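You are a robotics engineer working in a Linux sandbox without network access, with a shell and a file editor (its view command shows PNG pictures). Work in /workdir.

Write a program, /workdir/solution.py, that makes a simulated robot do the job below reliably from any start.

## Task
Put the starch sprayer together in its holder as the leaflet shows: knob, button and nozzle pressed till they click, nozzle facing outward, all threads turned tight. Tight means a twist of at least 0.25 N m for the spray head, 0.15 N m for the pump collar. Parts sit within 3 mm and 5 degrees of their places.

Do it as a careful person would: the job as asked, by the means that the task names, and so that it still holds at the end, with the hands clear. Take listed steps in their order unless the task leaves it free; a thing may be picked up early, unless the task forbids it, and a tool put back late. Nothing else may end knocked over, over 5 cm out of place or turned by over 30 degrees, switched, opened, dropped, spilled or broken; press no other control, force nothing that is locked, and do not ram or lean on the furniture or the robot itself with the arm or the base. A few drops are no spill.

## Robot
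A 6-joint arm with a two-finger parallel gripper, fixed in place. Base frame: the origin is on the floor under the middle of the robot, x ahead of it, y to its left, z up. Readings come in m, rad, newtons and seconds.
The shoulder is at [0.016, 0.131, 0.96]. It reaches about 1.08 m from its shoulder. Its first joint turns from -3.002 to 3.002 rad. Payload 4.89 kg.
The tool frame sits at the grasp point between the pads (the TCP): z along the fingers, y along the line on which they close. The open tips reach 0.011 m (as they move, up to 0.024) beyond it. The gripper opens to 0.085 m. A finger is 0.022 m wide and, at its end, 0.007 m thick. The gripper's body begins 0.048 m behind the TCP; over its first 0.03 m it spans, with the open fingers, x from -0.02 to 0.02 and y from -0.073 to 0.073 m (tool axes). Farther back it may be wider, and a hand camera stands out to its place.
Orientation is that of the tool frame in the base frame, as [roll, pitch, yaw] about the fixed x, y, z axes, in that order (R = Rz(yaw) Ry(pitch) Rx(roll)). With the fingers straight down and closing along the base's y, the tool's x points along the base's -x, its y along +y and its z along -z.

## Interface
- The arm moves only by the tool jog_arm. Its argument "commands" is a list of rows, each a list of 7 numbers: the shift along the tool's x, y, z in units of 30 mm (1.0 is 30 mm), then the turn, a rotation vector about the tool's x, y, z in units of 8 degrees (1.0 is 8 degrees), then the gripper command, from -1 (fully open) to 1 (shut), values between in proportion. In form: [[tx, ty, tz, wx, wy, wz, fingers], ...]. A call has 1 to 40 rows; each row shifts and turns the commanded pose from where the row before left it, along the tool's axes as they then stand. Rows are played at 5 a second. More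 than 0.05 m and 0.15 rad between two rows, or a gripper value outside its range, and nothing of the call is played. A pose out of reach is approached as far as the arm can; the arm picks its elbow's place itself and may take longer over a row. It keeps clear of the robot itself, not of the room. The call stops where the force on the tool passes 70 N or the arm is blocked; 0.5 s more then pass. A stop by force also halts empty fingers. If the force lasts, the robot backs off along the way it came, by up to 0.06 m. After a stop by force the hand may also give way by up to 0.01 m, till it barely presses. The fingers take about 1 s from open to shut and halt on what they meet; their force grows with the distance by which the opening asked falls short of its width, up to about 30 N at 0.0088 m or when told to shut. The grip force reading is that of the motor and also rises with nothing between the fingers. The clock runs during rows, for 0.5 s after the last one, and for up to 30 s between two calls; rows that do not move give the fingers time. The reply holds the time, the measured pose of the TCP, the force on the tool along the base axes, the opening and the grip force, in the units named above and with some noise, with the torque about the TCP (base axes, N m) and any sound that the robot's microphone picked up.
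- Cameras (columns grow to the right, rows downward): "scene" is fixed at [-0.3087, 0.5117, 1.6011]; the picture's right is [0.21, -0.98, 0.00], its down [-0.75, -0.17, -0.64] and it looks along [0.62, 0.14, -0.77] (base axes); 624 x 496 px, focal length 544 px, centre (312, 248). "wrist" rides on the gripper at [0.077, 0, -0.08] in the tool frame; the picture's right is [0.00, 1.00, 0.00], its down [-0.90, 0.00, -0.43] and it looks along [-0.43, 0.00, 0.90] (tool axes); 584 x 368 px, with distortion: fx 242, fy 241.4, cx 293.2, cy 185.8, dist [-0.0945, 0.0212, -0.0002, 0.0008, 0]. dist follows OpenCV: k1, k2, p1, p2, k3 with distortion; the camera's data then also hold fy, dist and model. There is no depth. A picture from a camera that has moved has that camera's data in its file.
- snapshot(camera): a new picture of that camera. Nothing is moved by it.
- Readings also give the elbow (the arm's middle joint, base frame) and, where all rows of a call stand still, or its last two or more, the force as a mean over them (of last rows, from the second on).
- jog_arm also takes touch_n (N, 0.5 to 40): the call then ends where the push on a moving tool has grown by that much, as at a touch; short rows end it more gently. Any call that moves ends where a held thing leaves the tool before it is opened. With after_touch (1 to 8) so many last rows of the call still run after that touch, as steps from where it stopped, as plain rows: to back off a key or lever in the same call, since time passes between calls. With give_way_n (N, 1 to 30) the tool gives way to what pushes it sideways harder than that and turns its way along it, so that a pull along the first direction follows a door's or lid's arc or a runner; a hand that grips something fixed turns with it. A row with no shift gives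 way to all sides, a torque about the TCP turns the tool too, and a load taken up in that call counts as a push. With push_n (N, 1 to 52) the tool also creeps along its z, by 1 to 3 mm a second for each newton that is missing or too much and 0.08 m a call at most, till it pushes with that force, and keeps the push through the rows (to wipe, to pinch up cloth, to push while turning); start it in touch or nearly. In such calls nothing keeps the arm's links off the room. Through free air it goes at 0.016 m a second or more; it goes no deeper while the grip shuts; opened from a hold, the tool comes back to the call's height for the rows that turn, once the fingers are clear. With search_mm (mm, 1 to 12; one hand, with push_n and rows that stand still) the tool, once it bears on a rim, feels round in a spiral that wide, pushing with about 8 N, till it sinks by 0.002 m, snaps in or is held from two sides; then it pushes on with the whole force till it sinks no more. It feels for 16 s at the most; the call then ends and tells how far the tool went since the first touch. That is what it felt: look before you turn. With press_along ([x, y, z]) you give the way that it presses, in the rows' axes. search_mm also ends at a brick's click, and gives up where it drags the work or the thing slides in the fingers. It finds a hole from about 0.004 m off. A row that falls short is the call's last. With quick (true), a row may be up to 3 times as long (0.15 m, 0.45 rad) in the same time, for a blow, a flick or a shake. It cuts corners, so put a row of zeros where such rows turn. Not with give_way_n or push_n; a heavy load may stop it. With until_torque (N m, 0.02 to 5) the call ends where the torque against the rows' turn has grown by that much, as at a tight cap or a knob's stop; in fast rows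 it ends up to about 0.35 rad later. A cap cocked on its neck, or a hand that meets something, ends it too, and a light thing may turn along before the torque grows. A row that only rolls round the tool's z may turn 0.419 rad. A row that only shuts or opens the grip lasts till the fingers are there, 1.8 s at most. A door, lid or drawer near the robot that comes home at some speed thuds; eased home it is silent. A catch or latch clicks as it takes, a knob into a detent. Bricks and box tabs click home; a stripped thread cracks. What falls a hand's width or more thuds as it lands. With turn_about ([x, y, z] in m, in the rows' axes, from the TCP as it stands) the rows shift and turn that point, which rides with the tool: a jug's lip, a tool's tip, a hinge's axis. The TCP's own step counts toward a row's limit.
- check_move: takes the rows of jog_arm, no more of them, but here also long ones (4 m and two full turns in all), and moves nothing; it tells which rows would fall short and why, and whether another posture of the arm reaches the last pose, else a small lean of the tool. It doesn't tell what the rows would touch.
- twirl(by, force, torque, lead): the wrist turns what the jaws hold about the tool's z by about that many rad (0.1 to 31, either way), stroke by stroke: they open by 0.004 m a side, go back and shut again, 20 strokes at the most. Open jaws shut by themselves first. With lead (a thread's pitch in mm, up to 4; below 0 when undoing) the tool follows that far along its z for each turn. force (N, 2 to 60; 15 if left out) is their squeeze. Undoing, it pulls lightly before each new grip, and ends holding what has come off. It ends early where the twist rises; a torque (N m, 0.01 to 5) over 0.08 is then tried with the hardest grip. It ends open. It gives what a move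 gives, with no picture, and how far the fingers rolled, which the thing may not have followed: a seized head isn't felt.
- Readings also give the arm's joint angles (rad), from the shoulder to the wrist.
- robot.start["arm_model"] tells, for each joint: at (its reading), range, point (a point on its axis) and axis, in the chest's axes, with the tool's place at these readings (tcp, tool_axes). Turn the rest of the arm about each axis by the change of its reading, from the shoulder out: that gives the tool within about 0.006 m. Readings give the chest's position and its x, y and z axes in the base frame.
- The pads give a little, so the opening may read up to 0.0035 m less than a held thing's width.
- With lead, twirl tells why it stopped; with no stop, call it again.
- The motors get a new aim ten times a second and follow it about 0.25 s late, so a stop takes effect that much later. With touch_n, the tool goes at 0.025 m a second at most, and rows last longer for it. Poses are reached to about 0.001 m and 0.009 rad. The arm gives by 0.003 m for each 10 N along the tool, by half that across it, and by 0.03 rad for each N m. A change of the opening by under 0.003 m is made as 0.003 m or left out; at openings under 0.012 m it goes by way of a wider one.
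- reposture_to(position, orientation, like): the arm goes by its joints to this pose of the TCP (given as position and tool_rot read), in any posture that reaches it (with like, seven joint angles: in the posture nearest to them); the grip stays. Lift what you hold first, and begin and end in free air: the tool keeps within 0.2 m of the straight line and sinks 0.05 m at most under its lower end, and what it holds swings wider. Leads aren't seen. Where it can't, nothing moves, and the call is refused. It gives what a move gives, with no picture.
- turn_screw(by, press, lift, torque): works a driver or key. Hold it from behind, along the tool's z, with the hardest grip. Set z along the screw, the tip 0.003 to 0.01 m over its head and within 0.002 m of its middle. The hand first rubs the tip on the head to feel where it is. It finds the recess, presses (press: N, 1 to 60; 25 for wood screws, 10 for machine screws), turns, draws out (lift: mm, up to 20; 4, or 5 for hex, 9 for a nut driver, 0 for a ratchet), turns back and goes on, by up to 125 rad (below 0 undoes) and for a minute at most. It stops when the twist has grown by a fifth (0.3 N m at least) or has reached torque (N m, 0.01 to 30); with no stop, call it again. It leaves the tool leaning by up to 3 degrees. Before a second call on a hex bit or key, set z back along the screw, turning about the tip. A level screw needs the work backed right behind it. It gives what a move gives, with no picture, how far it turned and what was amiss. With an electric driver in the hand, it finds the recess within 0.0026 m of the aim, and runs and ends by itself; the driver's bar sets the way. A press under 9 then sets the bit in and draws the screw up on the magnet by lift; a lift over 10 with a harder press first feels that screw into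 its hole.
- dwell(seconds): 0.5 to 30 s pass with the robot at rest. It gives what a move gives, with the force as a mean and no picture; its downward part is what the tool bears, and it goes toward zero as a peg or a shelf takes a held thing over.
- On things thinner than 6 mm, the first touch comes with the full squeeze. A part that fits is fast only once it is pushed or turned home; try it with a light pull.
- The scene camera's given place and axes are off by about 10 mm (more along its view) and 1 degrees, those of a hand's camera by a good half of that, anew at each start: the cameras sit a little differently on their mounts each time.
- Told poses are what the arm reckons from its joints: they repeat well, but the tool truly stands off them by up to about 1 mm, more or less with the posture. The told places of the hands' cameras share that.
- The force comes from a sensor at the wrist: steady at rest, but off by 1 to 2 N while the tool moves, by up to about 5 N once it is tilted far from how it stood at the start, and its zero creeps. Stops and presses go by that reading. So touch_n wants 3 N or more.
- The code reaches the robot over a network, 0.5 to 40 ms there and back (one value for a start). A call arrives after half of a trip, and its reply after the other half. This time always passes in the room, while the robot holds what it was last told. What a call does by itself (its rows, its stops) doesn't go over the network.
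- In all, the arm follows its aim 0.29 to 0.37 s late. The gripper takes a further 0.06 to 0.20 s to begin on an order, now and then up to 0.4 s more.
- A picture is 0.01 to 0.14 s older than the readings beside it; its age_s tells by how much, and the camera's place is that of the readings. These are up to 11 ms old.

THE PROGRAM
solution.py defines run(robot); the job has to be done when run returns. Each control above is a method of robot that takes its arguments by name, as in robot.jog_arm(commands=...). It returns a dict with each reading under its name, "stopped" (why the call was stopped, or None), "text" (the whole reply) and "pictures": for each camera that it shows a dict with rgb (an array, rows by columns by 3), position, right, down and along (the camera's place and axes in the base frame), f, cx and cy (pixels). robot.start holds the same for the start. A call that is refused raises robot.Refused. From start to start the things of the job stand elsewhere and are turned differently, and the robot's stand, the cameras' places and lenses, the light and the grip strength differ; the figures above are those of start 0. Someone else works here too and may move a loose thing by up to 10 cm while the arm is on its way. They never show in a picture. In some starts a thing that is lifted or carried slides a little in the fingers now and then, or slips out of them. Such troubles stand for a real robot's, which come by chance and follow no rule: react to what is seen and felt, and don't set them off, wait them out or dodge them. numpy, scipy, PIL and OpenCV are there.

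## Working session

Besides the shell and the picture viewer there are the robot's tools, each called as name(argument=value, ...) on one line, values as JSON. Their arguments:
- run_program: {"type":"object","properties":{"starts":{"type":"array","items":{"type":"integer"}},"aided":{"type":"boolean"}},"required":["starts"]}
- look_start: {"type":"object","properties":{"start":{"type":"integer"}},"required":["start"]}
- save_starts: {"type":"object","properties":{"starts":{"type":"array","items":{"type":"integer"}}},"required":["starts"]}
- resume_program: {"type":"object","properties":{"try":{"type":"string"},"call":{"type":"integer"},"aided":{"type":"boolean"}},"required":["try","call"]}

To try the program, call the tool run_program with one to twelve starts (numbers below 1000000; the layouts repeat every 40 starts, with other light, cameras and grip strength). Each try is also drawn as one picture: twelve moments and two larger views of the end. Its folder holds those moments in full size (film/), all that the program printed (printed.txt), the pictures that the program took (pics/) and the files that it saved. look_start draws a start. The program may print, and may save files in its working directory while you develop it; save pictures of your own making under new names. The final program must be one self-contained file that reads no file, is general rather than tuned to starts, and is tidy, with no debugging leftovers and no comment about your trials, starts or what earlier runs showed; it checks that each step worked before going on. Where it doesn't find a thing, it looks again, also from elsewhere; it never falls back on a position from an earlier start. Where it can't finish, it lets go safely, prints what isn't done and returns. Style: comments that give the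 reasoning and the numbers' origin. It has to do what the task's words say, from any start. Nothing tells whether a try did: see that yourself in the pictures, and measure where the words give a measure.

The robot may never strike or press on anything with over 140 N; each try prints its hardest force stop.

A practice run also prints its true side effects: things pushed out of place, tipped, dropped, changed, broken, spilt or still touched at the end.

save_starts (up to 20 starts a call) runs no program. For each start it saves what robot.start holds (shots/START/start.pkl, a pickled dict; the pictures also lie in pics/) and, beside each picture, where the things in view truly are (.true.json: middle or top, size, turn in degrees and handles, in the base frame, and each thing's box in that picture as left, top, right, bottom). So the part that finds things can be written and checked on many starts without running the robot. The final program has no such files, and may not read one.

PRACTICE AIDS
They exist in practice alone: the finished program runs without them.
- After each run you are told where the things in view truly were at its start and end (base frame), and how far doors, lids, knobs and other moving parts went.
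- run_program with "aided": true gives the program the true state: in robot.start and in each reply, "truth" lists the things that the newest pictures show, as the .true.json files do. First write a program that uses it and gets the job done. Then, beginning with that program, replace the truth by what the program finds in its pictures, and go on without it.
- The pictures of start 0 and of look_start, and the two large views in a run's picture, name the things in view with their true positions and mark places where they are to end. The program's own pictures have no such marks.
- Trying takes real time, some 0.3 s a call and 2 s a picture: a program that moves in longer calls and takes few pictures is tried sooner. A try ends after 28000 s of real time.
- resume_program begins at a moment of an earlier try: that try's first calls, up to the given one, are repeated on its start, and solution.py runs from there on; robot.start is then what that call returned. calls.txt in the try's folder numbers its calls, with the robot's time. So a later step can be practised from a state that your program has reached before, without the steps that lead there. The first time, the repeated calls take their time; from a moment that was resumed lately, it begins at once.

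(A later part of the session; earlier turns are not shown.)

```bash
cd /workdir; cat src/10_geometry.py src/20_models.py src/30_arm.py
```

```text
"""Puts the starch sprayer together in its holder, in the leaflet's order.

The scene camera finds the holder. The hand camera is then calibrated on the holder and the rack, and finds the parts
by laying models of their edges and colours over its pictures. Each step is a loop: look at the part, do the next
thing that it needs (take it, set it in, press it, turn it), and look again. A step is done only when its part is seen
in its seat and any click or twist that goes with it was heard or felt. The same loop deals with a part that was
moved or that slipped from the fingers.

Lengths are in mm, angles in rad, and poses are 4 x 4 matrices. Places are in the bench frame: its origin is on the
bench top under the holder's middle, x points to the side wall, y to the leaflet and z up.
"""
from dataclasses import dataclass
from functools import partial

import cv2
import numpy as np
from scipy.optimize import least_squares
from scipy.spatial.transform import Rotation

DEG = np.pi / 180
UP = np.array([0.0, 0.0, 1.0])
HERE = np.eye(4)


class Trouble(Exception):
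    """A step did not work; the text says what was seen or felt."""


class Lost(Trouble):
    """A part was looked for from many places, in vain."""


# ---------------------------------------------------------------- poses

def pose(at=(0, 0, 0), turn=(0, 0, 0)):
    """4 x 4 pose from a place and a rotation vector; stacks of either give a stack of poses."""
    at, turn = np.broadcast_arrays(np.asarray(at, float), np.asarray(turn, float))
    T = np.zeros(at.shape[:-1] + (4, 4))
    T[..., :3, :3] = Rotation.from_rotvec(turn.reshape(-1, 3).copy()).as_matrix().reshape(at.shape + (3,))
    T[..., :3, 3], T[..., 3, 3] = at, 1
    return T


def about(axis, angle):
    """Turn (or stack of turns) about the x, y or z axis."""
    return pose(turn=np.multiply.outer(angle, np.eye(3)["xyz".index(axis)]))


def along(axis, length):
    """Shift (or stack of shifts) along the x, y or z axis."""
    return pose(np.multiply.outer(length, np.eye(3)["xyz".index(axis)]))


def inverse(T):
    out = np.zeros_like(T)
    out[..., :3, :3] = T[..., :3, :3].swapaxes(-1, -2)
    out[..., :3, 3] = -np.einsum("...ji,...j->...i", T[..., :3, :3], T[..., :3, 3])
    out[..., 3, 3] = 1
    return out


def carry(T, points):
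    """Points (n x 3) moved by a pose, or by each pose of a stack."""
    return points @ T[..., :3, :3].swapaxes(-1, -2) + T[..., None, :3, 3]


def dot(a, b):
    return np.einsum("...i,...i->...", a, b)


def length(v):
    return np.sqrt(dot(v, v))


def unit(v):
    return v / (length(v)[..., None] + 1e-12)


def wrap(angle):
    return (angle + np.pi) % (2 * np.pi) - np.pi


def heading(T):
    return np.arctan2(T[..., 1, 0], T[..., 0, 0])


def lean(T):
    """Angle between a pose's z axis and straight up."""
    return np.arccos(np.clip(T[..., 2, 2], -1, 1))


def angle_between(a, b):
    """The turn that takes one pose's axes into another's."""
    return np.arccos(np.clip((np.einsum("...ij,...ij->...", a[..., :3, :3], b[..., :3, :3]) - 1) / 2, -1, 1))


def raised(T, height):
    return along("z", height) @ T


def stood(T, height):
    """The same place and heading, exactly upright."""
    return pose((*T[:2, 3], height), heading(T) * UP)


def grid(*axes):
    """Every combination of the given values, one flat array for each."""
    return [a.ravel() for a in np.meshgrid(*axes, indexing="ij")]


def in_batches(function, poses):
    """A function's results for many poses, worked out a few hundred at a time to spare the memory."""
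    return np.concatenate([function(some) for some in np.array_split(poses, len(poses) // 400 + 1)])


DOWN = about("x", np.pi)  # fingers straight down, hand camera on the +x side


# ---------------------------------------------------------------- solids

class Solid:
    """Something with bounds in its own axes and a pose within the shape that it belongs to."""

    def __init__(self, low, high, at=HERE):
        self.low, self.high, self.at, self.back = np.array(low, float), np.array(high, float), at, inverse(at)
        self.middle = (self.low + self.high) / 2

    def span(self, points, eye, inset):
        """Where the sight lines from points to the eye enter and leave the bounds, as fractions of the way."""
        way = eye - points + 1e-9
        a, b = (self.low + inset - points) / way, (self.high - inset - points) / way
        return np.minimum(a, b).max(-1).clip(min=0), np.maximum(a, b).min(-1).clip(max=1)


class Box(Solid):
    """A block that fills its bounds."""

    def distance(self, points):
        out = np.abs(points - self.middle) - (self.high - self.low) / 2
        inside = np.maximum(np.maximum(out[..., 0], out[..., 1]), out[..., 2])
        return length(np.maximum(out, 0)) + np.minimum(inside, 0)

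    def hides(self, points, eye):
        enter, leave = self.span(points, eye, np.minimum(0.4, self.high - self.middle))  # so as not to hide its edges
        return enter < leave

    def edges(self, eye, step):
        """Points on the twelve edges and the edges' directions. The corners, often rounded, are left out."""
        points, ways = [], []
        for axis, size in enumerate(self.high - self.low):
            count = int(size / step)
            values = [[lo, hi] for lo, hi in zip(self.low, self.high)]
            values[axis] = self.low[axis] + (np.arange(count) + 1) * size / (count + 1)
            points.append(np.column_stack(grid(*values)))
            ways.append(np.tile(np.eye(3)[axis], (4 * count, 1)))
        return [np.broadcast_to(a, eye.shape[:-1] + a.shape) for a in (np.vstack(points), np.vstack(ways))]


class Lathe(Solid):
    """A body turned about z. Its profile lists (radius, height), going up the outside and down the inside."""
    CELL, RIM = 0.2, 20  # the distance table's cell and how far it reaches beyond the body

    def __init__(self, profile, at=HERE):
        self.profile = np.array(profile, float)
        faces = unit(np.roll(self.profile, -1, 0) - self.profile)[:, ::-1] * (1, -1)  # outward normals
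        self.circles = [c for c in zip(self.profile, np.roll(faces, 1, 0), faces) if c[0][0] > 0]
        self.walls = [(a, b) for a, b in zip(self.profile, self.profile[1:]) if b[1] > a[1] and a[0] + b[0] > 0]
        radius, (bottom, top) = self.profile[:, 0].max(), np.sort(self.profile[:, 1])[[0, -1]]
        super().__init__((-radius, -radius, bottom), (radius, radius, top), at)
        self.corner = np.array([0, bottom - self.RIM])
        self.size = np.array([radius + self.RIM, top - bottom + 2 * self.RIM])
        body = np.zeros(np.int32(self.size[::-1] / self.CELL) + 2, np.uint8)
        cv2.fillPoly(body, [np.int32(np.round((self.profile - self.corner) / self.CELL))], 1)
        outside, inside = (cv2.distanceTransform(a, cv2.DIST_L2, 5) for a in (1 - body, body))
        self.table = (outside - (inside - 1).clip(min=0)) * self.CELL

    def distance(self, points):
        spot = np.stack([np.hypot(points[..., 0], points[..., 1]), points[..., 2]], -1) - self.corner
        near = spot.clip(0, self.size)
        cell = np.int32(near / self.CELL + 0.5)
        return self.table[cell[..., 1], cell[..., 0]] + length(spot - near)

    def hides(self, points, eye):
        enter, leave = self.span(points, eye, 0)
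        hit = enter < leave
        steps = np.linspace(enter[hit], leave[hit], 48, axis=1)[..., None]
        hit[hit] = self.distance(points[hit, None] + steps * (eye - points)[hit, None]).min(1) < -0.3
        return hit

    def edges(self, eye, step):
        """Points and directions on its circles and on the lines where the eye grazes its walls.
        Where no edge shows to that eye, the direction is zero."""
        points, ways = [], []
        bearing, away = np.arctan2(eye[..., 1:2], eye[..., :1]), np.hypot(eye[..., :1], eye[..., 1:2]) + 1e-6
        for (radius, height), before, after in self.circles:
            a = np.linspace(0, 2 * np.pi, max(6, int(2 * np.pi * radius / step)), endpoint=False)
            one, other = (n[0] * (away * np.cos(a - bearing) - radius) + n[1] * (eye[..., 2:] - height) > 0
                          for n in (before, after))
            shows = one | other if before @ after < np.cos(55 * DEG) else one ^ other  # a chamfer only in outline
            points.append(np.column_stack([radius * np.cos(a), radius * np.sin(a), a * 0 + height]))
            ways.append(np.column_stack([-np.sin(a), np.cos(a), a * 0]) * shows[..., None])
        for (r0, z0), (r1, z1) in self.walls:
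            count = int(np.hypot(r1 - r0, z1 - z0) / step + 0.7)
            share = np.repeat((np.arange(count) + 0.5) / max(count, 1), 2)
            radius, height, slope = r0 + share * (r1 - r0), z0 + share * (z1 - z0), (r1 - r0) / (z1 - z0)
            graze = (radius + slope * (eye[..., 2:] - height)) / away
            a = bearing + np.tile([1, -1], count) * np.arccos(graze.clip(-1, 1))
            points.append(np.stack([radius * np.cos(a), radius * np.sin(a), a * 0 + height], -1))
            ways.append(np.stack([slope * np.cos(a), slope * np.sin(a), a * 0 + 1], -1) * (abs(graze) < 1)[..., None])
        return [np.concatenate([np.broadcast_to(a, eye.shape[:-1] + a.shape[-2:]) for a in arrays], -2)
                for arrays in (points, ways)]


class Bore(Lathe):
    """A hole in a board: it shows a circle but takes nothing away."""

    def __init__(self, x, y, z, diameter):
        super().__init__([(0, 0), (diameter / 2, 0)], pose((x, y, z)))


class Shape(Solid):
    """Solids that move as one."""

    def __init__(self, *solids):
        self.solids = solids
        corners = np.vstack([carry(s.at, np.column_stack(grid(*zip(s.low, s.high)))) for s in solids])
        super().__init__(corners.min(0), corners.max(0))

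    def distance(self, points):
        """Signed distance of points in the shape's own axes."""
        return np.min([s.distance(carry(s.back, points)) for s in self.solids], 0)

    def filling(self, count):
        """Points spread through its material."""
        points = np.random.default_rng(0).uniform(self.low, self.high, (400 * count, 3))
        return points[self.distance(points) < -0.7][:count]

    def hides(self, T, points, eye):
        """Which of the points the shape, standing at T, hides from the eye (or each from its own eye)."""
        points, eye = carry(inverse(T), points), carry(inverse(T), np.atleast_2d(eye))
        hidden = np.zeros(len(points), bool)
        if np.any(np.less(*self.span(points, eye, 0))):
            for solid in self.solids:
                hidden |= solid.hides(carry(solid.back, points), carry(solid.back, eye))
        return hidden

    def edges(self, T, eye, step):
        """Edge points and directions of the shape at T (or at each pose of a stack), hidden ones included."""
        points, ways = [], []
        for solid in self.solids:
            at = T @ solid.at
            p, w = solid.edges(carry(inverse(at), eye[None])[..., 0, :], step)
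            points.append(carry(at, p))
            ways.append(w @ at[..., :3, :3].swapaxes(-1, -2))
        return np.concatenate(points, -2), np.concatenate(ways, -2)


def clearance(points, radii, things, beyond=30.0):
    """Least gap between each set of balls (... x n x 3) and the (shape, pose) things, capped at `beyond`."""
    sets = points.reshape(-1, *points.shape[-2:])
    middles = sets.mean(1)
    sizes = (length(sets - middles[:, None]) + radii).max(1, initial=0)
    gaps = np.full(len(sets), float(beyond))
    for shape, T in things:
        for solid in shape.solids:
            back = solid.back @ inverse(T)
            near = solid.distance(carry(back, middles)) - sizes < gaps
            if near.any():
                gaps[near] = np.minimum(gaps[near], (solid.distance(carry(back, sets[near])) - radii).min(1))
    return gaps.reshape(points.shape[:-2])


# ---------------------------------------------------------------- what stands on the bench
# Sizes and hues are measured from hand camera pictures, by laying the models' edges over views from several sides.

TABLE = 740.0  # the bench top over the floor; refined from the pictures

FIXTURE = Shape(
    Box((-58, -58, 0), (58, 58, 6)), Box((-51, -51, 0), (51, 51, 31.5)),  # the holder
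    Box((-180, -60, 67.4), (-120, 160, 75)), Box((-180, -60, 0), (-120, 160, 20)),  # the rack's top and base
    Box((-180, -60, 0), (-120, -52, 68)), Box((-180, 152, 0), (-120, 160, 68)),  # and its ends
    Box((80, -115, 0), (140, -55, 4)),  # the ring's stand
    Box((96, -111, 0), (102, -59, 13)), Box((118, -111, 0), (124, -59, 13)),  # and its rails
    Box((-76, -116, 0), (-44, -84, 11.7)))  # a small block
RACK_HOLES = (Bore(-150, 120, 75, 16), Bore(-150, 50, 75, 24), Bore(-150, -25, 75, 33.2))
LANDMARKS = Shape(  # the fixture's cleanest edges
    Box((-51, -51, 31.5), (51, 51, 31.5)), Box((-179.8, -59.9, 67.4), (-120, 159.6, 75)), *RACK_HOLES,
    Box((-76, -116, 11.7), (-44, -84, 11.7)))
BOTTLE = Shape(Box((-35, -35, 6), (35, 35, 88)),
               Lathe([(17, 80), (40, 80), (24, 100), (24, 121), (20.7, 121), (20.7, 112), (17, 112)]))
RIM = Shape(Bore(0, 0, 121, 47.8), Bore(0, 0, 121, 40.8))  # the top of the bottle's neck
SHEET = Shape(Box((-210, 6.4, -1), (210, 306, 0), about("x", 60 * DEG)))  # the leaflet's face, A3 and leaning back
LEAFLET = Shape(Box((-210, -60, -200), (210, 306, 0), about("x", 60 * DEG)))  # the sheet and the room behind it
ROOM = Shape(Box((-1500, -410, -40), (300, 500, 0)),  # the bench top
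             Box((297, -1500, -700), (400, 600, 1500)), Box((-1500, 400, 0), (300, 500, 1500)),  # the walls
             Box((-900, 120, 0), (-255, 225, 58)),  # another job's board, and its chart
             Box((-900, 0, -30), (-240, 400, 0), pose((0, 228, 0), (60 * DEG, 0, 0))))


@dataclass
class Hold:
    """Where the pads can take a part: across its axis at this height, the tips best reaching `bite` further.
    A part's first hold is for when it stands upright; the others are for when it has fallen."""
    height: float
    width: float
    bite: float = 5
    shift: float = 0  # of the grip's middle from the axis


class Part(Shape):
    """A part in its own axes: the origin under its axis, z up as it is fitted, x along a spout."""

    def __init__(self, name, solids, holds, colour, stands=0):
        super().__init__(*solids)
        self.name, self.holds = name, holds
        self.colour = colour  # "black", "grey", or the middle and the width of its hue in degrees
        self.stands = stands  # its height on the stand that is made for it
        self.round = len(solids) == 1
        self.flesh = self.filling(40)  # points at which to sample its colour
        self.skin = self.edges(HERE, np.array([0, 1e4, 0]), 5)[0]  # points that must keep clear of other things


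SIDEWAYS = about("y", 90 * DEG)  # lays a turned body along x
TUBE = Part("dip tube",
            [Lathe([(0, 0), (11.8, 0), (11.8, 10), (3.7, 10), (3.7, 41.3), (15.6, 46.8), (15.6, 100.6), (20, 100.6),
                    (20, 103), (12.6, 103), (12.6, 50), (0, 50)])],
            [Hold(102, 40), Hold(70, 31.2, 8), Hold(26, 7.4), Hold(5, 23.6)], colour=(135, 20))
# Squeezed across, the ring would go oval, so it is taken by its wall. The flat inner pad bridges its curve.
RING = Part("sealing ring",
            [Lathe([(14.8, 0), (18.5, 0), (20, 1.5), (20, 4.5), (18.5, 6), (14.8, 6), (13.4, 4.5), (13.4, 1.5)])],
            [Hold(4.8, 12.3, 3, shift=14.2)], colour=(9, 6), stands=13)
HEAD = Part("spray head",
            [Lathe([(24.5, 0), (27.8, 0), (27.8, 21.3), (15.9, 30.2), (15.9, 50), (12.9, 50), (12.9, 18), (24.5, 18)]),
             Box((-73.4, -10.9, 16), (-24, 10.9, 25.8)), Box((-72, -9, 4), (-40, 9, 16)),  # the handle
             Bore(-50, 0, 25.8, 8.2),  # the button's hole
             Lathe([(0, 24), (5.6, 24), (5.6, 50), (0, 50)], pose((0, 0, 20.2)) @ SIDEWAYS),  # the pipe and its peg
             Lathe([(0, 13.5), (7.7, 13.5), (7.7, 30), (3.6, 30), (3.6, 39.5), (0, 39.5)], pose((55, 0, 0)))],
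            [Hold(41, 31.8, 8), Hold(11, 55.6, 8)], colour=(219, 15))
BARREL = Part("pump barrel",
              [Lathe([(0, 0), (10.3, 0), (11.2, 1.2), (11.2, 88), (14.9, 88), (14.9, 91), (9.2, 91), (9.2, 6),
                      (0, 6)])],
              [Hold(90, 29.8), Hold(62, 22.4, 8), Hold(38, 22.4, 8), Hold(14, 22.4, 8)], colour="grey")
PLUNGER = Part("pump plunger",
               [Lathe([(0, 0), (8, 0), (8, 10), (4.5, 10), (4.5, 67.3), (7.8, 67.3), (7.8, 69.3), (4.5, 69.3),
                       (4.5, 106.2), (3.5, 108.2), (0, 108.2)])],
               [Hold(101, 8.9, 8), Hold(88, 8.9), Hold(50, 8.9), Hold(28, 8.9), Hold(5, 16)], colour="grey", stands=6)
COLLAR = Part("pump collar",
              [Lathe([(16.1, 0), (19.6, 0), (19.6, 18.3), (4.9, 18.3), (4.9, 15.1), (16.1, 15.1)])],
              [Hold(13, 39.6, 8), Hold(6, 39.6)], colour="black")
KNOB = Part("pump knob",
            [Lathe([(5.1, 0), (14.6, 0), (18.1, 6.3), (18.1, 14.3), (13.9, 21), (0, 21), (0, 10), (5.1, 10)])],
            [Hold(10.3, 36.2)], colour=(46, 6))
BUTTON = Part("thumb button",
              [Lathe([(0, 0), (2.5, 0), (3.7, 2), (3.7, 8.1), (8.7, 8.1), (8.7, 17.3), (7.5, 18.7), (0, 18.7)])],
              [Hold(15, 17.4), Hold(11.5, 17.4)], colour=(3, 7))
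NOZZLE = Part("spray nozzle",
              [Lathe([(4.2, 0), (9.25, 0), (9.25, 18.4), (8, 21), (0, 21), (0, 10), (4.2, 10)]),
               Lathe([(0, 7), (5, 7), (5, 15), (2.9, 19.1), (0, 19.1)], pose((0, 0, 15.3)) @ SIDEWAYS)],
              [Hold(14, 18.5, 8), Hold(3.5, 18.5)], colour=(22, 4))


@dataclass
class Step:
    """A step of the leaflet. Heights are those of the part's foot."""
    part: Part
    onto: Shape
    mouth: tuple  # the middle of the rim or the tip that the part meets first, in the axes of `onto`
    depth: float  # how far under the mouth it ends
    rests: float = 0  # how far over its end it comes to rest by itself
    loose: float = 0  # up to this far over its end it is guided well enough to be let go
    pitch: float = 0  # of its thread, if it has one
    torque: float = 0  # N m to tighten it with
    clicks: bool = False


# The leaflet's order. The torques are 1.6 times the 0.25 and 0.15 N m asked for, since the wrist's reading is noisy.
STEPS = (Step(TUBE, BOTTLE, (0, 0, 121), 110, loose=26),
         Step(RING, BOTTLE, (0, 0, 121), 7, loose=6.5),
         Step(HEAD, BOTTLE, (0, 0, 121), 19, rests=8, loose=8, pitch=4, torque=0.4),
         Step(BARREL, HEAD, (0, 0, 50), 88, loose=26),
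         Step(PLUNGER, BARREL, (0, 0, 91), 85, loose=20),
         Step(COLLAR, PLUNGER, (0, 0, 108), 38, rests=6, loose=10, pitch=3, torque=0.24),
         Step(KNOB, PLUNGER, (0, 0, 108), 10, rests=1, loose=3, clicks=True),
         Step(BUTTON, HEAD, (-50, 0, 25.8), 7.8, rests=1, loose=3, clicks=True),
         Step(NOZZLE, HEAD, (55, 0, 39.5), 9.5, rests=10, loose=3, clicks=True))
PARTS = tuple(step.part for step in STEPS)


# ---------------------------------------------------------------- the arm

# Link lengths and joint ranges as robot.start["arm_model"] gives them, without its idle third joint.
SHOULDER = np.array([60.0, 0.0, 960.0])
UPPER, FORE, SIDE, WRIST_SIDE, WRIST, REACH = 425, 392, 134, 127, 100, 242
RANGES = np.array([[-2.967, 2.967], [-1.658, 1.955], [0.035, 2.862], [-1.152, 4.765], [0, np.pi], [-3.054, 3.054]])
# From the robot's description.
STIFFNESS = 2.0  # N for each mm that a press is ordered beyond the touch: the arm gives 0.3 mm a newton, the joints 0.2
WIDEST = 85.0  # the jaws' full opening
SQUEEZE = 9.0  # asked this much under a thing's width, the jaws give their full force
LENS_AT = np.array([77.0, 0.0, -80.0])  # the hand camera in the tool frame
ROW_SHIFT, ROW_TURN, MOST_ROWS = 30.0, 8 * DEG, 40  # jog_arm's units, and the rows that one call takes
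FAST_SHIFT, FAST_TURN = 40.0, 0.13  # a row's length in free air, safely under the 50 mm and 0.15 rad allowed
OUT_OF_REACH = -99.0  # stands for the clearance of a pose that the arm can't take


def solve_joints(T):
    """Joint angles for tool poses in the base frame, in the posture that the arm starts in (elbow up, wrist
    outward). Also tells which poses are well within reach, and gives balls that cover the arm's links."""
    x, z = T[..., :3, 0], T[..., :3, 2]
    hub = T[..., :3, 3] - REACH * z
    out = hub - SHOULDER
    across = SIDE / np.hypot(out[..., 0], out[..., 1])
    base = np.arctan2(out[..., 1], out[..., 0]) - np.arcsin(across.clip(max=1))
    ahead = np.stack([np.cos(base), np.sin(base), base * 0], -1)
    left = np.cross(UP, ahead)
    neck = unit(np.cross(z, left))
    knuckle = hub - WRIST * neck
    wrist = knuckle - WRIST_SIDE * left
    far, high = dot(wrist - SHOULDER, ahead), wrist[..., 2] - SHOULDER[2]
    bend = np.arccos(np.clip((far ** 2 + high ** 2 - UPPER ** 2 - FORE ** 2) / (2 * UPPER * FORE), -1, 1))
    lift = np.arctan2(far, high) - np.arctan2(FORE * np.sin(bend), UPPER + FORE * np.cos(bend))
    pitch = np.arctan2(-neck[..., 2], dot(neck, ahead))
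    joints = np.stack([base, lift, bend, lift + bend - pitch, np.arccos(np.clip(dot(z, left), -1, 1)),
                       np.arctan2(dot(np.cross(x, neck), z), -dot(neck, x))], -1)
    spare = np.array([0.1, 0.1, 0.3, 0.1, 0.35, 0.03])  # more where a straight elbow or wrist would lock the arm
    off_axis = across < 0.7  # a wrist near the first joint's axis would swing that joint about
    fine = off_axis & np.all((joints > RANGES[:, 0] + spare) & (joints < RANGES[:, 1] - spare), -1)
    elbow = SHOULDER + UPPER * (np.sin(lift)[..., None] * ahead + np.cos(lift)[..., None] * UP)
    # The balls' radii are those of the housings, as the scene camera shows them.
    balls = [(wrist - 20 * left, 60), (wrist + 50 * left, 50), (knuckle - 20 * neck, 56), (hub, 52),
             (hub - 25 * z, 50), (hub + 50 * z, 46), (elbow, 72), (elbow + SIDE * left, 72)]
    balls += [(elbow + share * (wrist - elbow), 55) for share in (0.2, 0.4, 0.6, 0.8)]
    return joints, fine, np.stack([b for b, _ in balls], -2), np.array([r for _, r in balls], float)


def tool_turn(joints):
    """The tool's orientation in the base frame at these joint angles."""
    base, lift, bend, wrist, swing, roll = np.moveaxis(joints, -1, 0)
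    return (about("z", base) @ about("y", lift + bend - wrist) @ about("x", np.pi / 2 - swing)
            @ about("y", np.pi) @ about("z", roll))


def tip_reach(opening):
    """How far the fingertips stand beyond the TCP. They swing on 57.5 mm links, from the stated 11 mm to 24 mm."""
    return -33 + np.sqrt(57.5 ** 2 - (opening / 2 - 5.5) ** 2)


def hand_balls(opening):
    """Balls (centres in the tool frame, radii) that cover the gripper at this opening, with its camera and the block
    on its other side, as the scene camera shows them."""
    pad, tip = opening / 2, tip_reach(opening)
    finger = [(x, pad + y, tip, 0) for x in (-11, 0, 11) for y in (0, 7)]
    finger += [(x, pad + 3.7, tip - z, 3.8) for x in (-7.5, 0, 7.5) for z in (3.8, 10, 17, 25, 33)]
    links = [((pad + 10, tip - 33), (pad + 25.5, tip - 51), (-7.5, 7.5), 6.5, 4),
             ((pad + 25.5, tip - 51), (60, -80), (-6.5, 6.5), 8, 4),
             ((pad + 7.5, tip - 44.5), (13, -77.5), (-14, 0, 14), 6, 4)]
    for start, end, sides, radius, count in links:
        finger += [(x, y, z, radius) for x in sides for y, z in np.linspace(start, end, count)]
    body = [(0, y, -76, 22) for y in (-24, 0, 24)] + [(0, y, z, 39) for y in (-7, 7) for z in (-108, -135)]
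    camera = [(81, 0, -92, 25), (66, 0, -112, 15), (52, 0, -128, 15)]
    block = [(x, y, z, 7) for x in (-48, -36) for y in (-12, 0, 12) for z in (-88, -102, -116)] + [(-40, 0, -138, 10)]
    balls = np.vstack([finger, np.multiply(finger, (1, -1, 1, 1)), body, camera, block])
    return balls[:, :3], balls[:, 3]


class Arm:
    """The robot's controls in millimetres and in the bench frame."""

    def __init__(self, robot):
        self.robot = robot
        self.bench = np.eye(4)  # the bench frame's pose in the base frame, once it is found
        self.fingers = -1.0  # the gripper command that every row repeats
        self.clicks = 0  # how many have been heard
        self.note(robot.start)

    def note(self, reply):
        """Keeps the readings of a reply."""
        self.told = pose(1000 * np.array(reply["position"]), Rotation.from_euler("xyz", reply["tool_rot"]).as_rotvec())
        self.opening = 1000 * reply["opening"]
        self.force = np.array(reply.get("mean force", reply["wrist_force"])) @ self.bench[:3, :3]
        self.stopped = reply["stopped"] or ""
        self.clicks += "snap" in str(reply.get("heard"))

    @property
    def tool(self):
        return inverse(self.bench) @ self.told

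    def joints(self, T):
        return solve_joints(self.bench @ T)[0]

    def gap(self, T, opening, things, load=()):
        """Clearance of arm, hand and held points (tool frame) at each tool pose."""
        _, fine, links, link_radii = solve_joints(self.bench @ T)
        centres, radii = hand_balls(opening)
        low = centres[:, 2] > -30  # the fingers come near most things, the rest seldom
        gaps = [clearance(carry(inverse(self.bench), links[fine]), link_radii, things)]
        gaps += [clearance(carry(T[fine], centres[some]), radii[some], things) for some in (low, ~low)]
        if len(load):
            gaps.append(clearance(carry(T[fine], load), 0, things))
        least = np.full(fine.shape, OUT_OF_REACH)
        least[fine] = np.min(gaps, 0)
        return least

    def between(self, a, b, step, turn):
        """Poses on the straight line from a to b. The tool turns as the joints would, which takes the wrist
        the way round that its range allows."""
        start, end = self.joints(a), self.joints(b)
        turns = tool_turn(np.linspace(start, end, 11))
        count = int(max(length((b - a)[:3, 3]) / step, 10 * angle_between(turns[1:], turns[:-1]).max() / turn)) + 1
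        poses = inverse(self.bench) @ tool_turn(np.linspace(start, end, count + 1))
        poses[:, :3, 3] = np.linspace(a[:3, 3], b[:3, 3], count + 1)
        return poses[1:]

    def play(self, poses, **options):
        """Takes the tool through these poses, one row each. True if nothing stopped it."""
        steps = inverse(np.concatenate([self.tool[None], poses[:-1]])) @ poses
        turns = Rotation.from_matrix(steps[:, :3, :3]).as_rotvec()
        rows = np.column_stack([steps[:, :3, 3] / ROW_SHIFT, turns / ROW_TURN, np.full(len(steps), self.fingers)])
        for first in range(0, len(rows), MOST_ROWS):
            self.note(self.robot.jog_arm(commands=rows[first:first + MOST_ROWS].tolist(), **options))
            if self.stopped:
                return False
        return True

    def line(self, goal, step, **options):
        return self.play(self.between(self.tool, goal, step, FAST_TURN), **options)

    def shift(self, by, step=FAST_SHIFT, rest=0, **options):
        """Moves without turning; `rest` rows at the end give a steady force reading."""
        count = int(np.ceil(length(np.asarray(by, float)) / step - 1e-6))
        share = np.append(np.arange(1, count + 1) / max(count, 1), np.ones(rest))
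        return self.play(pose(np.outer(share, by)) @ self.tool, **options)

    def jaws(self, opening):
        self.fingers = float(np.clip(1 - 2 * opening / WIDEST, -1, 1))
        self.note(self.robot.jog_arm(commands=[[0.0] * 6 + [self.fingers]]))

    def feel(self, radius):
        """Bears down lightly and feels round in a spiral till what is held sinks in."""
        self.shift((0, 0, 0), rest=3, push_n=5, search_mm=radius, press_along=(-self.tool[2, :3]).tolist())

    def twirl(self, **options):
        self.note(self.robot.twirl(**options))
        self.fingers = float(np.clip(1 - 2 * self.opening / WIDEST, -1, 1))
```

```bash
cd /workdir; cat src/40_vision.py src/50_finding.py
```

```text
# ---------------------------------------------------------------- pictures

def camera_pose(picture):
    """The camera's told pose in the base frame."""
    axes = np.column_stack([picture["right"], picture["down"], picture["along"]])
    return pose(1000 * np.array(picture["position"]), Rotation.from_matrix(axes).as_rotvec())


def lens(picture):
    """Camera matrix and distortion. The told centre counts from a pixel's corner, OpenCV from its middle."""
    matrix = np.array([[picture["f"], 0, picture["cx"] - 0.5],
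                       [0, picture.get("fy", picture["f"]), picture["cy"] - 0.5], [0, 0, 1]])
    return matrix, np.array(picture.get("dist", np.zeros(5)), float)


def calibrate(pictures):
    """How the hand camera truly sits on its mount (it is off by up to 10 mm), as a pose in its told axes.

    The two sight lines to a feature seen from two places must meet; the mount error is what makes them."""
    sift, matcher = cv2.SIFT_create(contrastThreshold=0.02, enable_precise_upscale=True), cv2.BFMatcher()
    rays, marks = [], []
    for picture in pictures:
        spots, mark = sift.detectAndCompute(cv2.cvtColor(picture["rgb"], cv2.COLOR_RGB2GRAY), None)
        small = [k for k, spot in enumerate(spots) if spot.size < 8]  # big blobs shift with the viewpoint
        flat = cv2.undistortPointsIter(np.float64([[spots[k].pt] for k in small]), *lens(picture), None, None,
                                       (cv2.TERM_CRITERIA_COUNT, 30, 0))[:, 0]
        rays.append(np.column_stack([flat, np.ones(len(flat))]))
        marks.append(mark[small])
    # Lowe's test: a match counts only if it is clearly better than the runner-up.
    matches = [(i, j, *rays[i][best.queryIdx], *rays[j][best.trainIdx])
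               for i in range(len(pictures)) for j in range(i)
               for best, second in matcher.knnMatch(marks[i], marks[j], k=2) if best.distance < 0.75 * second.distance]
    matches = np.array(matches)
    matches = matches[length(matches[:, 2:5] - matches[:, 5:]) > 0.02]  # the fingers stand still in the picture
    told = np.array([camera_pose(picture) for picture in pictures])

    def misses(error, matches):
        """By how many pixels each pair of sight lines misses, to first order (Sampson's distance)."""
        cameras = told @ pose(error[:3], error[3:] * DEG)
        a, b = cameras[np.int32(matches[:, 0])], cameras[np.int32(matches[:, 1])]
        ray_a, ray_b = dot(a[:, :3, :3], matches[:, None, 2:5]), dot(b[:, :3, :3], matches[:, None, 5:])
        line_a, line_b = np.cross(b[:, :3, 3] - a[:, :3, 3], ray_b), np.cross(b[:, :3, 3] - a[:, :3, 3], ray_a)
        slopes = [dot(line, camera[:, :3, k]) for line, camera in ((line_a, a), (line_b, b)) for k in (0, 1)]
        return pictures[0]["f"] * dot(line_b, ray_b) / np.linalg.norm(slopes, axis=0)

    error = np.zeros(6)
    for limit, scale in ((15, 2), (3, 0.5), (1.2, 0.3)):  # pixels; false matches drop out as the fit sharpens
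        kept = matches[np.abs(misses(error, matches)) < limit]
        error = least_squares(misses, error, args=(kept,), loss="cauchy", f_scale=scale).x
    return pose(error[:3], error[3:] * DEG)


class View:
    """A picture with its camera's pose in the bench frame; for the hand camera also the tool's pose and opening."""

    def __init__(self, picture, camera, tool=None, opening=None, gain=1.0):
        self.camera, self.tool, self.evidence = camera, tool, {}
        self.matrix, self.distortion = lens(picture)
        self.rgb = cv2.GaussianBlur(np.float32(picture["rgb"]), (0, 0), 0.7) * np.float32(gain)
        self.height, self.width = self.rgb.shape[:2]
        # Edges as a doubled-angle field on a twice finer grid, measured against the local brightness,
        # so that an edge counts as much in a shadow as in the light.
        fine = cv2.resize(self.rgb, None, fx=2, fy=2, interpolation=cv2.INTER_CUBIC)
        level = fine.mean(2, keepdims=True) + 30
        gx, gy = (cv2.Sobel(fine, cv2.CV_32F, k, 1 - k) / (4 * level) for k in (1, 0))
        self.field = np.dstack([dot(gx, gx) - dot(gy, gy), 2 * dot(gx, gy)])
        capped = self.field / (length(self.field)[..., None] + 0.04 ** 2)  # 4 % a pixel stands out from the grain
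        self.soft_field = cv2.GaussianBlur(cv2.resize(capped, (self.width, self.height), interpolation=cv2.INTER_AREA),
                                           (0, 0), 1.2)
        self.open = np.zeros((self.height, self.width), np.uint8)  # where neither border nor fingers are
        self.open[4:-4, 4:-4] = 1
        if tool is not None:
            centres, radii = hand_balls(opening)
            skin = centres[:, None] + (radii[:, None, None] + 1) * np.vstack([np.eye(3), -np.eye(3)])
            for side in (1, -1):
                finger = skin[(side * centres[:, 1] > 0) & (centres[:, 2] > -70)].reshape(-1, 3)
                cv2.fillConvexPoly(self.open, cv2.convexHull(np.int32(self.project(carry(tool, finger)) + 0.5)), 0)
            self.open[-25:] = 0  # the gripper's body
        self.soft_field *= self.open[..., None]

    @property
    def eye(self):
        return self.camera[:3, 3]

    def project(self, points):
        """Pixels of points; those behind the camera land outside the picture."""
        own = (points - self.eye) @ self.camera[:3, :3]
        depth = np.maximum(own[..., 2], 1e-3)
        x, y = np.clip(own[..., 0] / depth, -9, 9), np.clip(own[..., 1] / depth, -9, 9)
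        k1, k2, p1, p2 = self.distortion[:4]
        r2 = x * x + y * y
        bulge = 1 + r2 * (k1 + r2 * k2)
        bent = np.stack([x * bulge + 2 * p1 * x * y + p2 * (r2 + 2 * x * x),
                         y * bulge + 2 * p2 * x * y + p1 * (r2 + 2 * y * y)], -1)
        return bent * np.diag(self.matrix)[:2] + self.matrix[:2, 2]

    def read(self, image, pixels):
        """The values of an image of this view's size at the nearest pixels."""
        cell = np.int32(pixels.clip(0, (self.width - 1, self.height - 1)) + 0.5)
        return image[cell[..., 1], cell[..., 0]]

    def sees(self, points, things):
        """Which points lie in the picture with neither the fingers nor one of the things before them."""
        seen = self.read(self.open, self.project(points)) > 0
        for shape, T in things:
            seen[seen] = ~shape.hides(T, points[seen], self.eye)
        return seen

    def normals(self, points, ways):
        """Pixels of edge points and the unit normals of their edges in the picture."""
        pixels = self.project(points)
        run = unit(self.project(points + 0.1 * ways) - pixels)
        return pixels, np.stack([run[..., 1], -run[..., 0]], -1)

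    def edge_near(self, pixels, normals, reach):
        """How far along its normal each pixel has an edge of its own direction, and how clear that is (0 to 1)."""
        offsets = np.arange(-np.ceil(2.5 * reach) - 0.5, np.ceil(2.5 * reach) + 1, 0.5)
        spots = np.float32(2 * (pixels[:, None] + offsets[:, None] * normals[:, None]) + 0.5)
        field = cv2.remap(self.field, spots, None, cv2.INTER_LINEAR)
        strength = np.sqrt(dot(field, doubled(normals)[:, None]).clip(min=0))
        before, here, after = strength[:, :-2], strength[:, 1:-1], strength[:, 2:]
        clear = here ** 2 / (here ** 2 + 0.03 ** 2) * ((here > before) & (here >= after))
        offset = offsets[1:-1] + 0.25 * (after - before) / np.maximum(2 * here - before - after, 1e-9)
        best = np.argmax(clear * here ** 0.3 * np.exp(-0.5 * (offset / reach) ** 2), 1)[:, None]
        clear = np.take_along_axis(clear, best, 1)[:, 0]
        return np.take_along_axis(offset, best, 1)[:, 0] * (clear > 0), clear


def doubled(normals):
    """Directions with their angles doubled, so that light-to-dark and dark-to-light edges count alike."""
    return np.stack([normals[..., 0] ** 2 - normals[..., 1] ** 2, 2 * normals[..., 0] * normals[..., 1]], -1)


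def rough_match(shape, poses, view, step):
    """For many poses at once, how well the shape's edges run along the picture's, to about two pixels.
    Clutter and hidden edges average to nothing."""
    pixels, normals = view.normals(*shape.edges(poses, view.eye, step))
    return np.mean(dot(view.read(view.soft_field, pixels), doubled(normals)), -1)


def match_edges(shape, T, view, things, reach):
    """Pairs the shape's visible edge points with the picture's edges. Gives the points, the pixels that each moves
    across its edge for a mm along x, y and z, how far off the picture's edge lies, and how clear that is."""
    points, ways = shape.edges(T, view.eye, np.clip(length(shape.high - shape.low) / 30, 1.5, 5))
    seen = length(ways) > 0
    seen[seen] = view.sees(points[seen], [(shape, T)] + things)
    points, ways = points[seen], ways[seen]
    if not len(points):
        return points, points, np.zeros(0), np.zeros(0)
    pixels, normals = view.normals(points, ways)
    push = np.column_stack([dot(view.project(points + 0.1 * k) - pixels, normals) / 0.1 for k in np.eye(3)])
    return (points, push, *view.edge_near(pixels, normals, reach))


def pose_slopes(points, push, pivot):
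    """Pixels that edge points move for a mm along, and a degree about, each axis of the pivot."""
    push = push @ pivot[:3, :3]
    return np.hstack([push, np.cross(carry(inverse(pivot), points), push) * DEG])


def best_step(rows, reach, slack, so_far):
    """Least squares on (slopes, offsets, clearness) rows that ignores stray edges and keeps the sum of all steps
    within about `slack`."""
    slope, offset, clear = (np.concatenate(column) for column in zip(*rows))
    step, stiffness = np.zeros(len(slack)), 1 / np.square(slack)
    for _ in range(4):
        weight = clear / (1 + ((offset - slope @ step) / (0.6 * reach)) ** 2) ** 2 / (2 * reach ** 2)
        step = np.linalg.solve(slope.T * weight @ slope + np.diag(stiffness),
                               slope.T * weight @ offset - stiffness * so_far)
    return step


def fit(shape, start, views, things, slack, reaches=(4, 3, 2, 1.5, 1, 1, 0.7), axes=HERE):
    """The pose near `start` that lays the shape's visible edges on those of the views.

    `slack` says how far it may plausibly stray: mm along and degrees about the three `axes`.
    `reaches` are the pixels within which edges are paired, round by round."""
    T, change, pivot = start, np.zeros(6), axes.copy()
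    pivot[:3, 3] = carry(start, shape.middle[None])[0]
    for reach in reaches:
        matches = [match_edges(shape, T, view, things, reach) for view in views]
        rows = [(pose_slopes(points, push, pivot @ pose(change[:3])), offset, clear)
                for points, push, offset, clear in matches]
        change += best_step(rows, reach, slack, change)
        T = pivot @ pose(change[:3], change[3:] * DEG) @ inverse(pivot) @ start
    return T


def edge_support(shape, T, views, things):
    """The share of the shape's visible edges that the views confirm, and how many points that rests on."""
    matches = [match_edges(shape, T, view, things, 0.8) for view in views]
    marks = np.concatenate([clear * np.exp(-0.5 * (offset / 0.8) ** 2) for _, _, offset, clear in matches])
    return marks.sum() / (len(marks) + 10), len(marks)  # the 10 keeps a few lucky points from counting as proof


def fit_mount(shape, T, views, things, reaches):
    """Fits a known shape and the hand camera's seat on its mount together, and corrects the views.
    Gives the shape's pose and the seat's correction in the camera's axes."""
    seat, change = np.eye(4), np.zeros(12)
    for reach in reaches:
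        rows = []
        for view in views:
            points, push, offset, clear = match_edges(shape, T, view, things, reach)
            rows.append((np.hstack([pose_slopes(points, push, T), -pose_slopes(points, push, view.camera)]),
                         offset, clear))
        # The shape stands level on the bench; the seat has about the error that the robot's description gives it.
        step = best_step(rows, reach, (20, 20, 5, 1, 1, 5, 6, 6, 6, 1, 1, 1), change)
        change += step
        T, nudge = T @ pose(step[:3], step[3:6] * DEG), pose(step[6:9], step[9:] * DEG)
        seat = seat @ nudge
        for view in views:
            view.camera = view.camera @ nudge
    return T, seat


# ---------------------------------------------------------------- finding things

def ramp(value, zero, one):
    """A soft threshold: 0 at `zero`, 1 at `one`."""
    return np.clip((value - zero) / (one - zero), 0, 1)


def best(candidates):
    """Of (score, pose) pairs, the one that scores highest."""
    return max(candidates, key=lambda candidate: candidate[0], default=(0, None))


def peaks(scores, places, apart, count):
    """Indices of the highest scores above zero whose places lie well apart."""
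    scores, found = scores.copy(), []
    while len(found) < count and scores.max(initial=0) > 0:
        found.append(np.argmax(scores))
        scores[length(places - places[found[-1]]) < apart] = 0
    return found


def climb(score, poses, spread, rounds, settle=lambda poses: poses):
    """Random search: keeps the best poses and tries others around them, ever nearer.
    `spread` is in mm along and degrees about the frame's axes."""
    random = np.random.default_rng(1)
    for k in range(rounds):
        kept = np.resize(poses[np.argsort(-in_batches(score, poses))[:12]], (300, 4, 4))
        jolt = random.normal(size=(300, 6)) * spread * 0.65 ** k
        jolt[:12] = 0
        poses = settle(pose(kept[:, :3, 3] + jolt[:, :3], jolt[:, 3:] * DEG) @ pose(-kept[:, :3, 3]) @ kept)
    return poses[np.argmax(score(poses))]


def find_bench(view, reach, turn, height):
    """How well the fixture's edges match the view, and its pose, sought within `reach` mm and `turn` degrees.

    Whatever the light's cast, the wooden stands are browner than the table round them and than the bottle."""
    red, green, blue = cv2.split(view.rgb)
    brown = cv2.GaussianBlur(ramp(np.minimum(red - green, green - blue) / (red + 20), 0, 0.3), (0, 0), 2)
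    around = np.column_stack(grid(np.arange(-220, 190, 45.0), np.arange(-200, 170, 45.0), [0]))
    around = np.vstack([around[FIXTURE.distance(around) > 20], np.tile([0, 0, 75], (12, 1))])  # table and bottle
    wood = FIXTURE.filling(40)

    def colour(poses):
        inside, outside = (view.read(brown, view.project(carry(poses, points))).mean(-1) for points in (wood, around))
        return inside - outside

    def score(poses):
        return colour(poses) + rough_match(LANDMARKS, poses, view, 12)

    x, y, turn = grid(*[np.arange(-reach, reach + 1, 20.0)] * 2, np.arange(-turn, turn + 1, 10) * DEG)
    places = np.column_stack([x, y, 0 * x + height])
    shown = view.sees(places, [])
    poses = pose(places[shown], np.outer(turn[shown], UP))
    found = []
    ends = carry(poses, np.array([[-150.0, 0, 0], [0, 0, 0]])).reshape(-1, 6)  # of the rack and the holder
    for k in peaks(in_batches(colour, poses), ends, 70, 12):
        T = climb(score, poses[k:k + 1], (12, 12, 0, 0, 0, 6), 7)
        T = fit(LANDMARKS, T, [view], [(BOTTLE, T)], (10, 10, 10, 1, 1, 3), (3, 2, 1.5, 1))
        share, count = edge_support(LANDMARKS, T, [view], [(BOTTLE, T)])
        found.append((share * min(1, count / 300), stood(T, height)))  # under 300 points, little of it is in view
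    return best(found)


def evidence(part, view):
    """How much each pixel looks like the part (0 to 1). The views are balanced so that the table reads 128."""
    if part not in view.evidence:
        hue, saturation, value = cv2.split(cv2.cvtColor(view.rgb / 128, cv2.COLOR_RGB2HSV))
        if part.colour == "black":
            like = ramp(value, 0.6, 0.4) * ramp(saturation, 0.45, 0.25)
        elif part.colour == "grey":  # like the table: only light and shade set it off
            around = cv2.medianBlur(np.uint8(np.clip(100 * value, 1, 255)), 41) / 100
            like = ramp(np.abs(value / around - 1), 0.03, 0.25) * ramp(saturation, 0.45, 0.25)
        else:
            middle, width = part.colour
            like = np.exp(-0.5 * (wrap((hue - middle) * DEG) / (width * DEG)) ** 2) * ramp(saturation, 0.2, 0.45)
        view.evidence[part] = cv2.GaussianBlur(np.float32(like), (0, 0), 1)
    return view.evidence[part]


def colour_support(part, T, views, things):
    """The share of the part's visible body that has its colour."""
    body = carry(T, part.flesh)
    marks = [view.read(evidence(part, view), view.project(body[view.sees(body, things)])) for view in views]
    return np.concatenate(marks).sum() / (sum(map(len, marks)) + 5)


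def likeness(part, poses, views):
    """For many poses at once, how well the views show the part there by its colour and its edges."""
    step = length(part.high - part.low) / 12
    return sum((0.5 * view.read(evidence(part, view), view.project(carry(poses, part.flesh))).mean(-1)
                + rough_match(part, poses, view, step) for view in views), np.zeros(len(poses)))


def likely_spots(part, views, things, heights, count):
    """Points over the bench, well apart, at which the views agree on the part's colour."""
    spots = np.column_stack(grid(np.arange(-450, 297, 5.0), np.arange(-405, 270, 5.0), heights))
    pixels = [view.project(spots) for view in views]
    marks = np.array([view.read(evidence(part, view) * view.open, p) for view, p in zip(views, pixels)])
    worth = marks.sum(0) > 0.8  # about one clear sighting
    spots, marks, seen = spots[worth], marks[:, worth], []
    for view in views:
        behind = view.eye + (spots - view.eye) * view.eye[2] / (view.eye[2] - spots[:, 2:] + 1e-9)
        seen.append(view.sees(behind if part.colour in ("black", "grey") else spots, things))  # against bare table
    score = np.sum(marks * seen, 0) / (np.sum(seen, 0) + 1)
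    return spots[peaks(score - 0.15, spots[:, :2], 25, count)]


def pose_at(part, spot, views, things, upright):
    """The pose that best explains the views, given that some bit of the part is at the spot."""
    views = sorted((v for v in views if v.sees(spot[None], things)[0]), key=lambda v: length(v.eye - spot))[:4]

    def score(poses):
        return likeness(part, poses @ pose(-part.middle), views)

    def settle(poses):
        """What is nearly down on the bench, or sunk in it, rests on it."""
        lowest = carry(poses, part.skin - part.middle)[..., 2].min(-1)
        poses[:, 2, 3] -= lowest * (lowest < 6)
        return poses

    random = np.random.default_rng(2)
    count = 300 if upright else 2500
    turns = about("z", random.uniform(-np.pi, np.pi, count))
    if not upright:
        turns = turns @ about("y", np.arccos(random.uniform(-1.2, 1.2, count).clip(-1, 1))) @ turns[::-1]
    poses = pose(spot) @ turns @ pose(part.middle - random.choice(part.flesh, count))
    if upright:
        poses[:, 2, 3] = part.middle[2] + part.stands
        T = climb(score, poses, (5, 5, 0, 0, 0, 20), 4)
    else:
        T = climb(score, settle(poses), (5, 5, 3, 15, 15, 15), 6, settle)
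    return T @ pose(-part.middle)


def other_ways(part, T, views, may_flip):
    """The pose T with those that are easily taken for it: end for end, and spun about the part's axis."""
    ends = [T, T @ along("z", part.high[2]) @ DOWN] if may_flip else [T]
    spins = [end @ about("z", np.arange(0, 360, 3) * DEG) for end in ends if not part.round]
    return ends + [poses[np.argmax(likeness(part, poses, views))] for poses in spins]


def pose_in_hand(part, expected, view, tips):
    """The held part's pose: it may have slid along the pads, and a long one may have swung between them."""
    pivot = view.tool @ along("z", tips - 5)

    def likeliest(*ranges):
        x, z, swing = grid(*ranges)
        poses = pivot @ pose(np.column_stack([x, 0 * x, z])) @ about("y", swing * DEG) @ inverse(pivot) @ expected
        return poses[np.argmax(likeness(part, poses, [view]))]

    # Each try has a start, its freedom and the doubt against it. Across the pads, which are 22 mm wide, a part
    # can slide 14 mm at most and still be held.
    spin = 0.01 if part.round else 2
    level, free = (1, 0.3, 0.01, 0.01, 0.01, spin), (2, 0.3, 2, 1, 4, spin)
    tries = [(expected, level, 0), (likeliest(np.arange(-14, 14.1, 0.5), [0], [0]), level, 0.5), (expected, free, 1.3)]
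    if part.high[2] > 40:
        tries += [(likeliest(np.arange(-12, 13, 2), np.arange(0, 11, 2), swings), free, 1.5)
                  for swings in ([0], np.r_[-12:13:3, -90:91:7.5])]
    found = []
    for T, slack, doubt in tries:
        T = fit(part, T, [view], [], slack, (3, 2, 1.5, 1, 1, 0.7), view.tool)
        share, count = edge_support(part, T, [view], [])
        # One picture tells depth and swing poorly. A change must explain it better than chance would, and
        # chance goes with the root of the number of edge points in sight.
        found.append((share - doubt / np.sqrt(count + 1), T))
    return best(found)[1]


def white_balance(views):
    """Gains that make the grey table read 128 in each channel."""
    table = np.column_stack(grid(np.arange(-250, 280, 15.0), np.arange(-380, 180, 15.0), [0]))
    things = [(FIXTURE, HERE), (BOTTLE, HERE)]
    return 128 / np.median(np.vstack([v.read(v.rgb, v.project(table[v.sees(table, things)])) for v in views]), 0)


def find_nearby(shape, views, xs, ys, turns, step):
    """Of all these places and turns on the bench, the one at which the shape best matches the views."""
    x, y, turn = grid(xs, ys, turns * DEG)
    poses = pose(np.column_stack([x, y, 0 * x]), np.outer(turn, UP))
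    return poses[np.argmax(in_batches(lambda some: sum(rough_match(shape, some, view, step) for view in views), poses))]


def find_leaflet(views, things):
    """The leaflet leans somewhere at the back of the bench, and the hand has to keep off it."""
    T = find_nearby(SHEET, views, np.arange(-60, 100, 5.0), np.arange(150, 260, 4.0), np.arange(-9, 9.1, 1), 30)
    return fit(SHEET, T, views, things, (10, 10, 0.01, 0.01, 0.01, 2), (3, 2, 1.5, 1))
```

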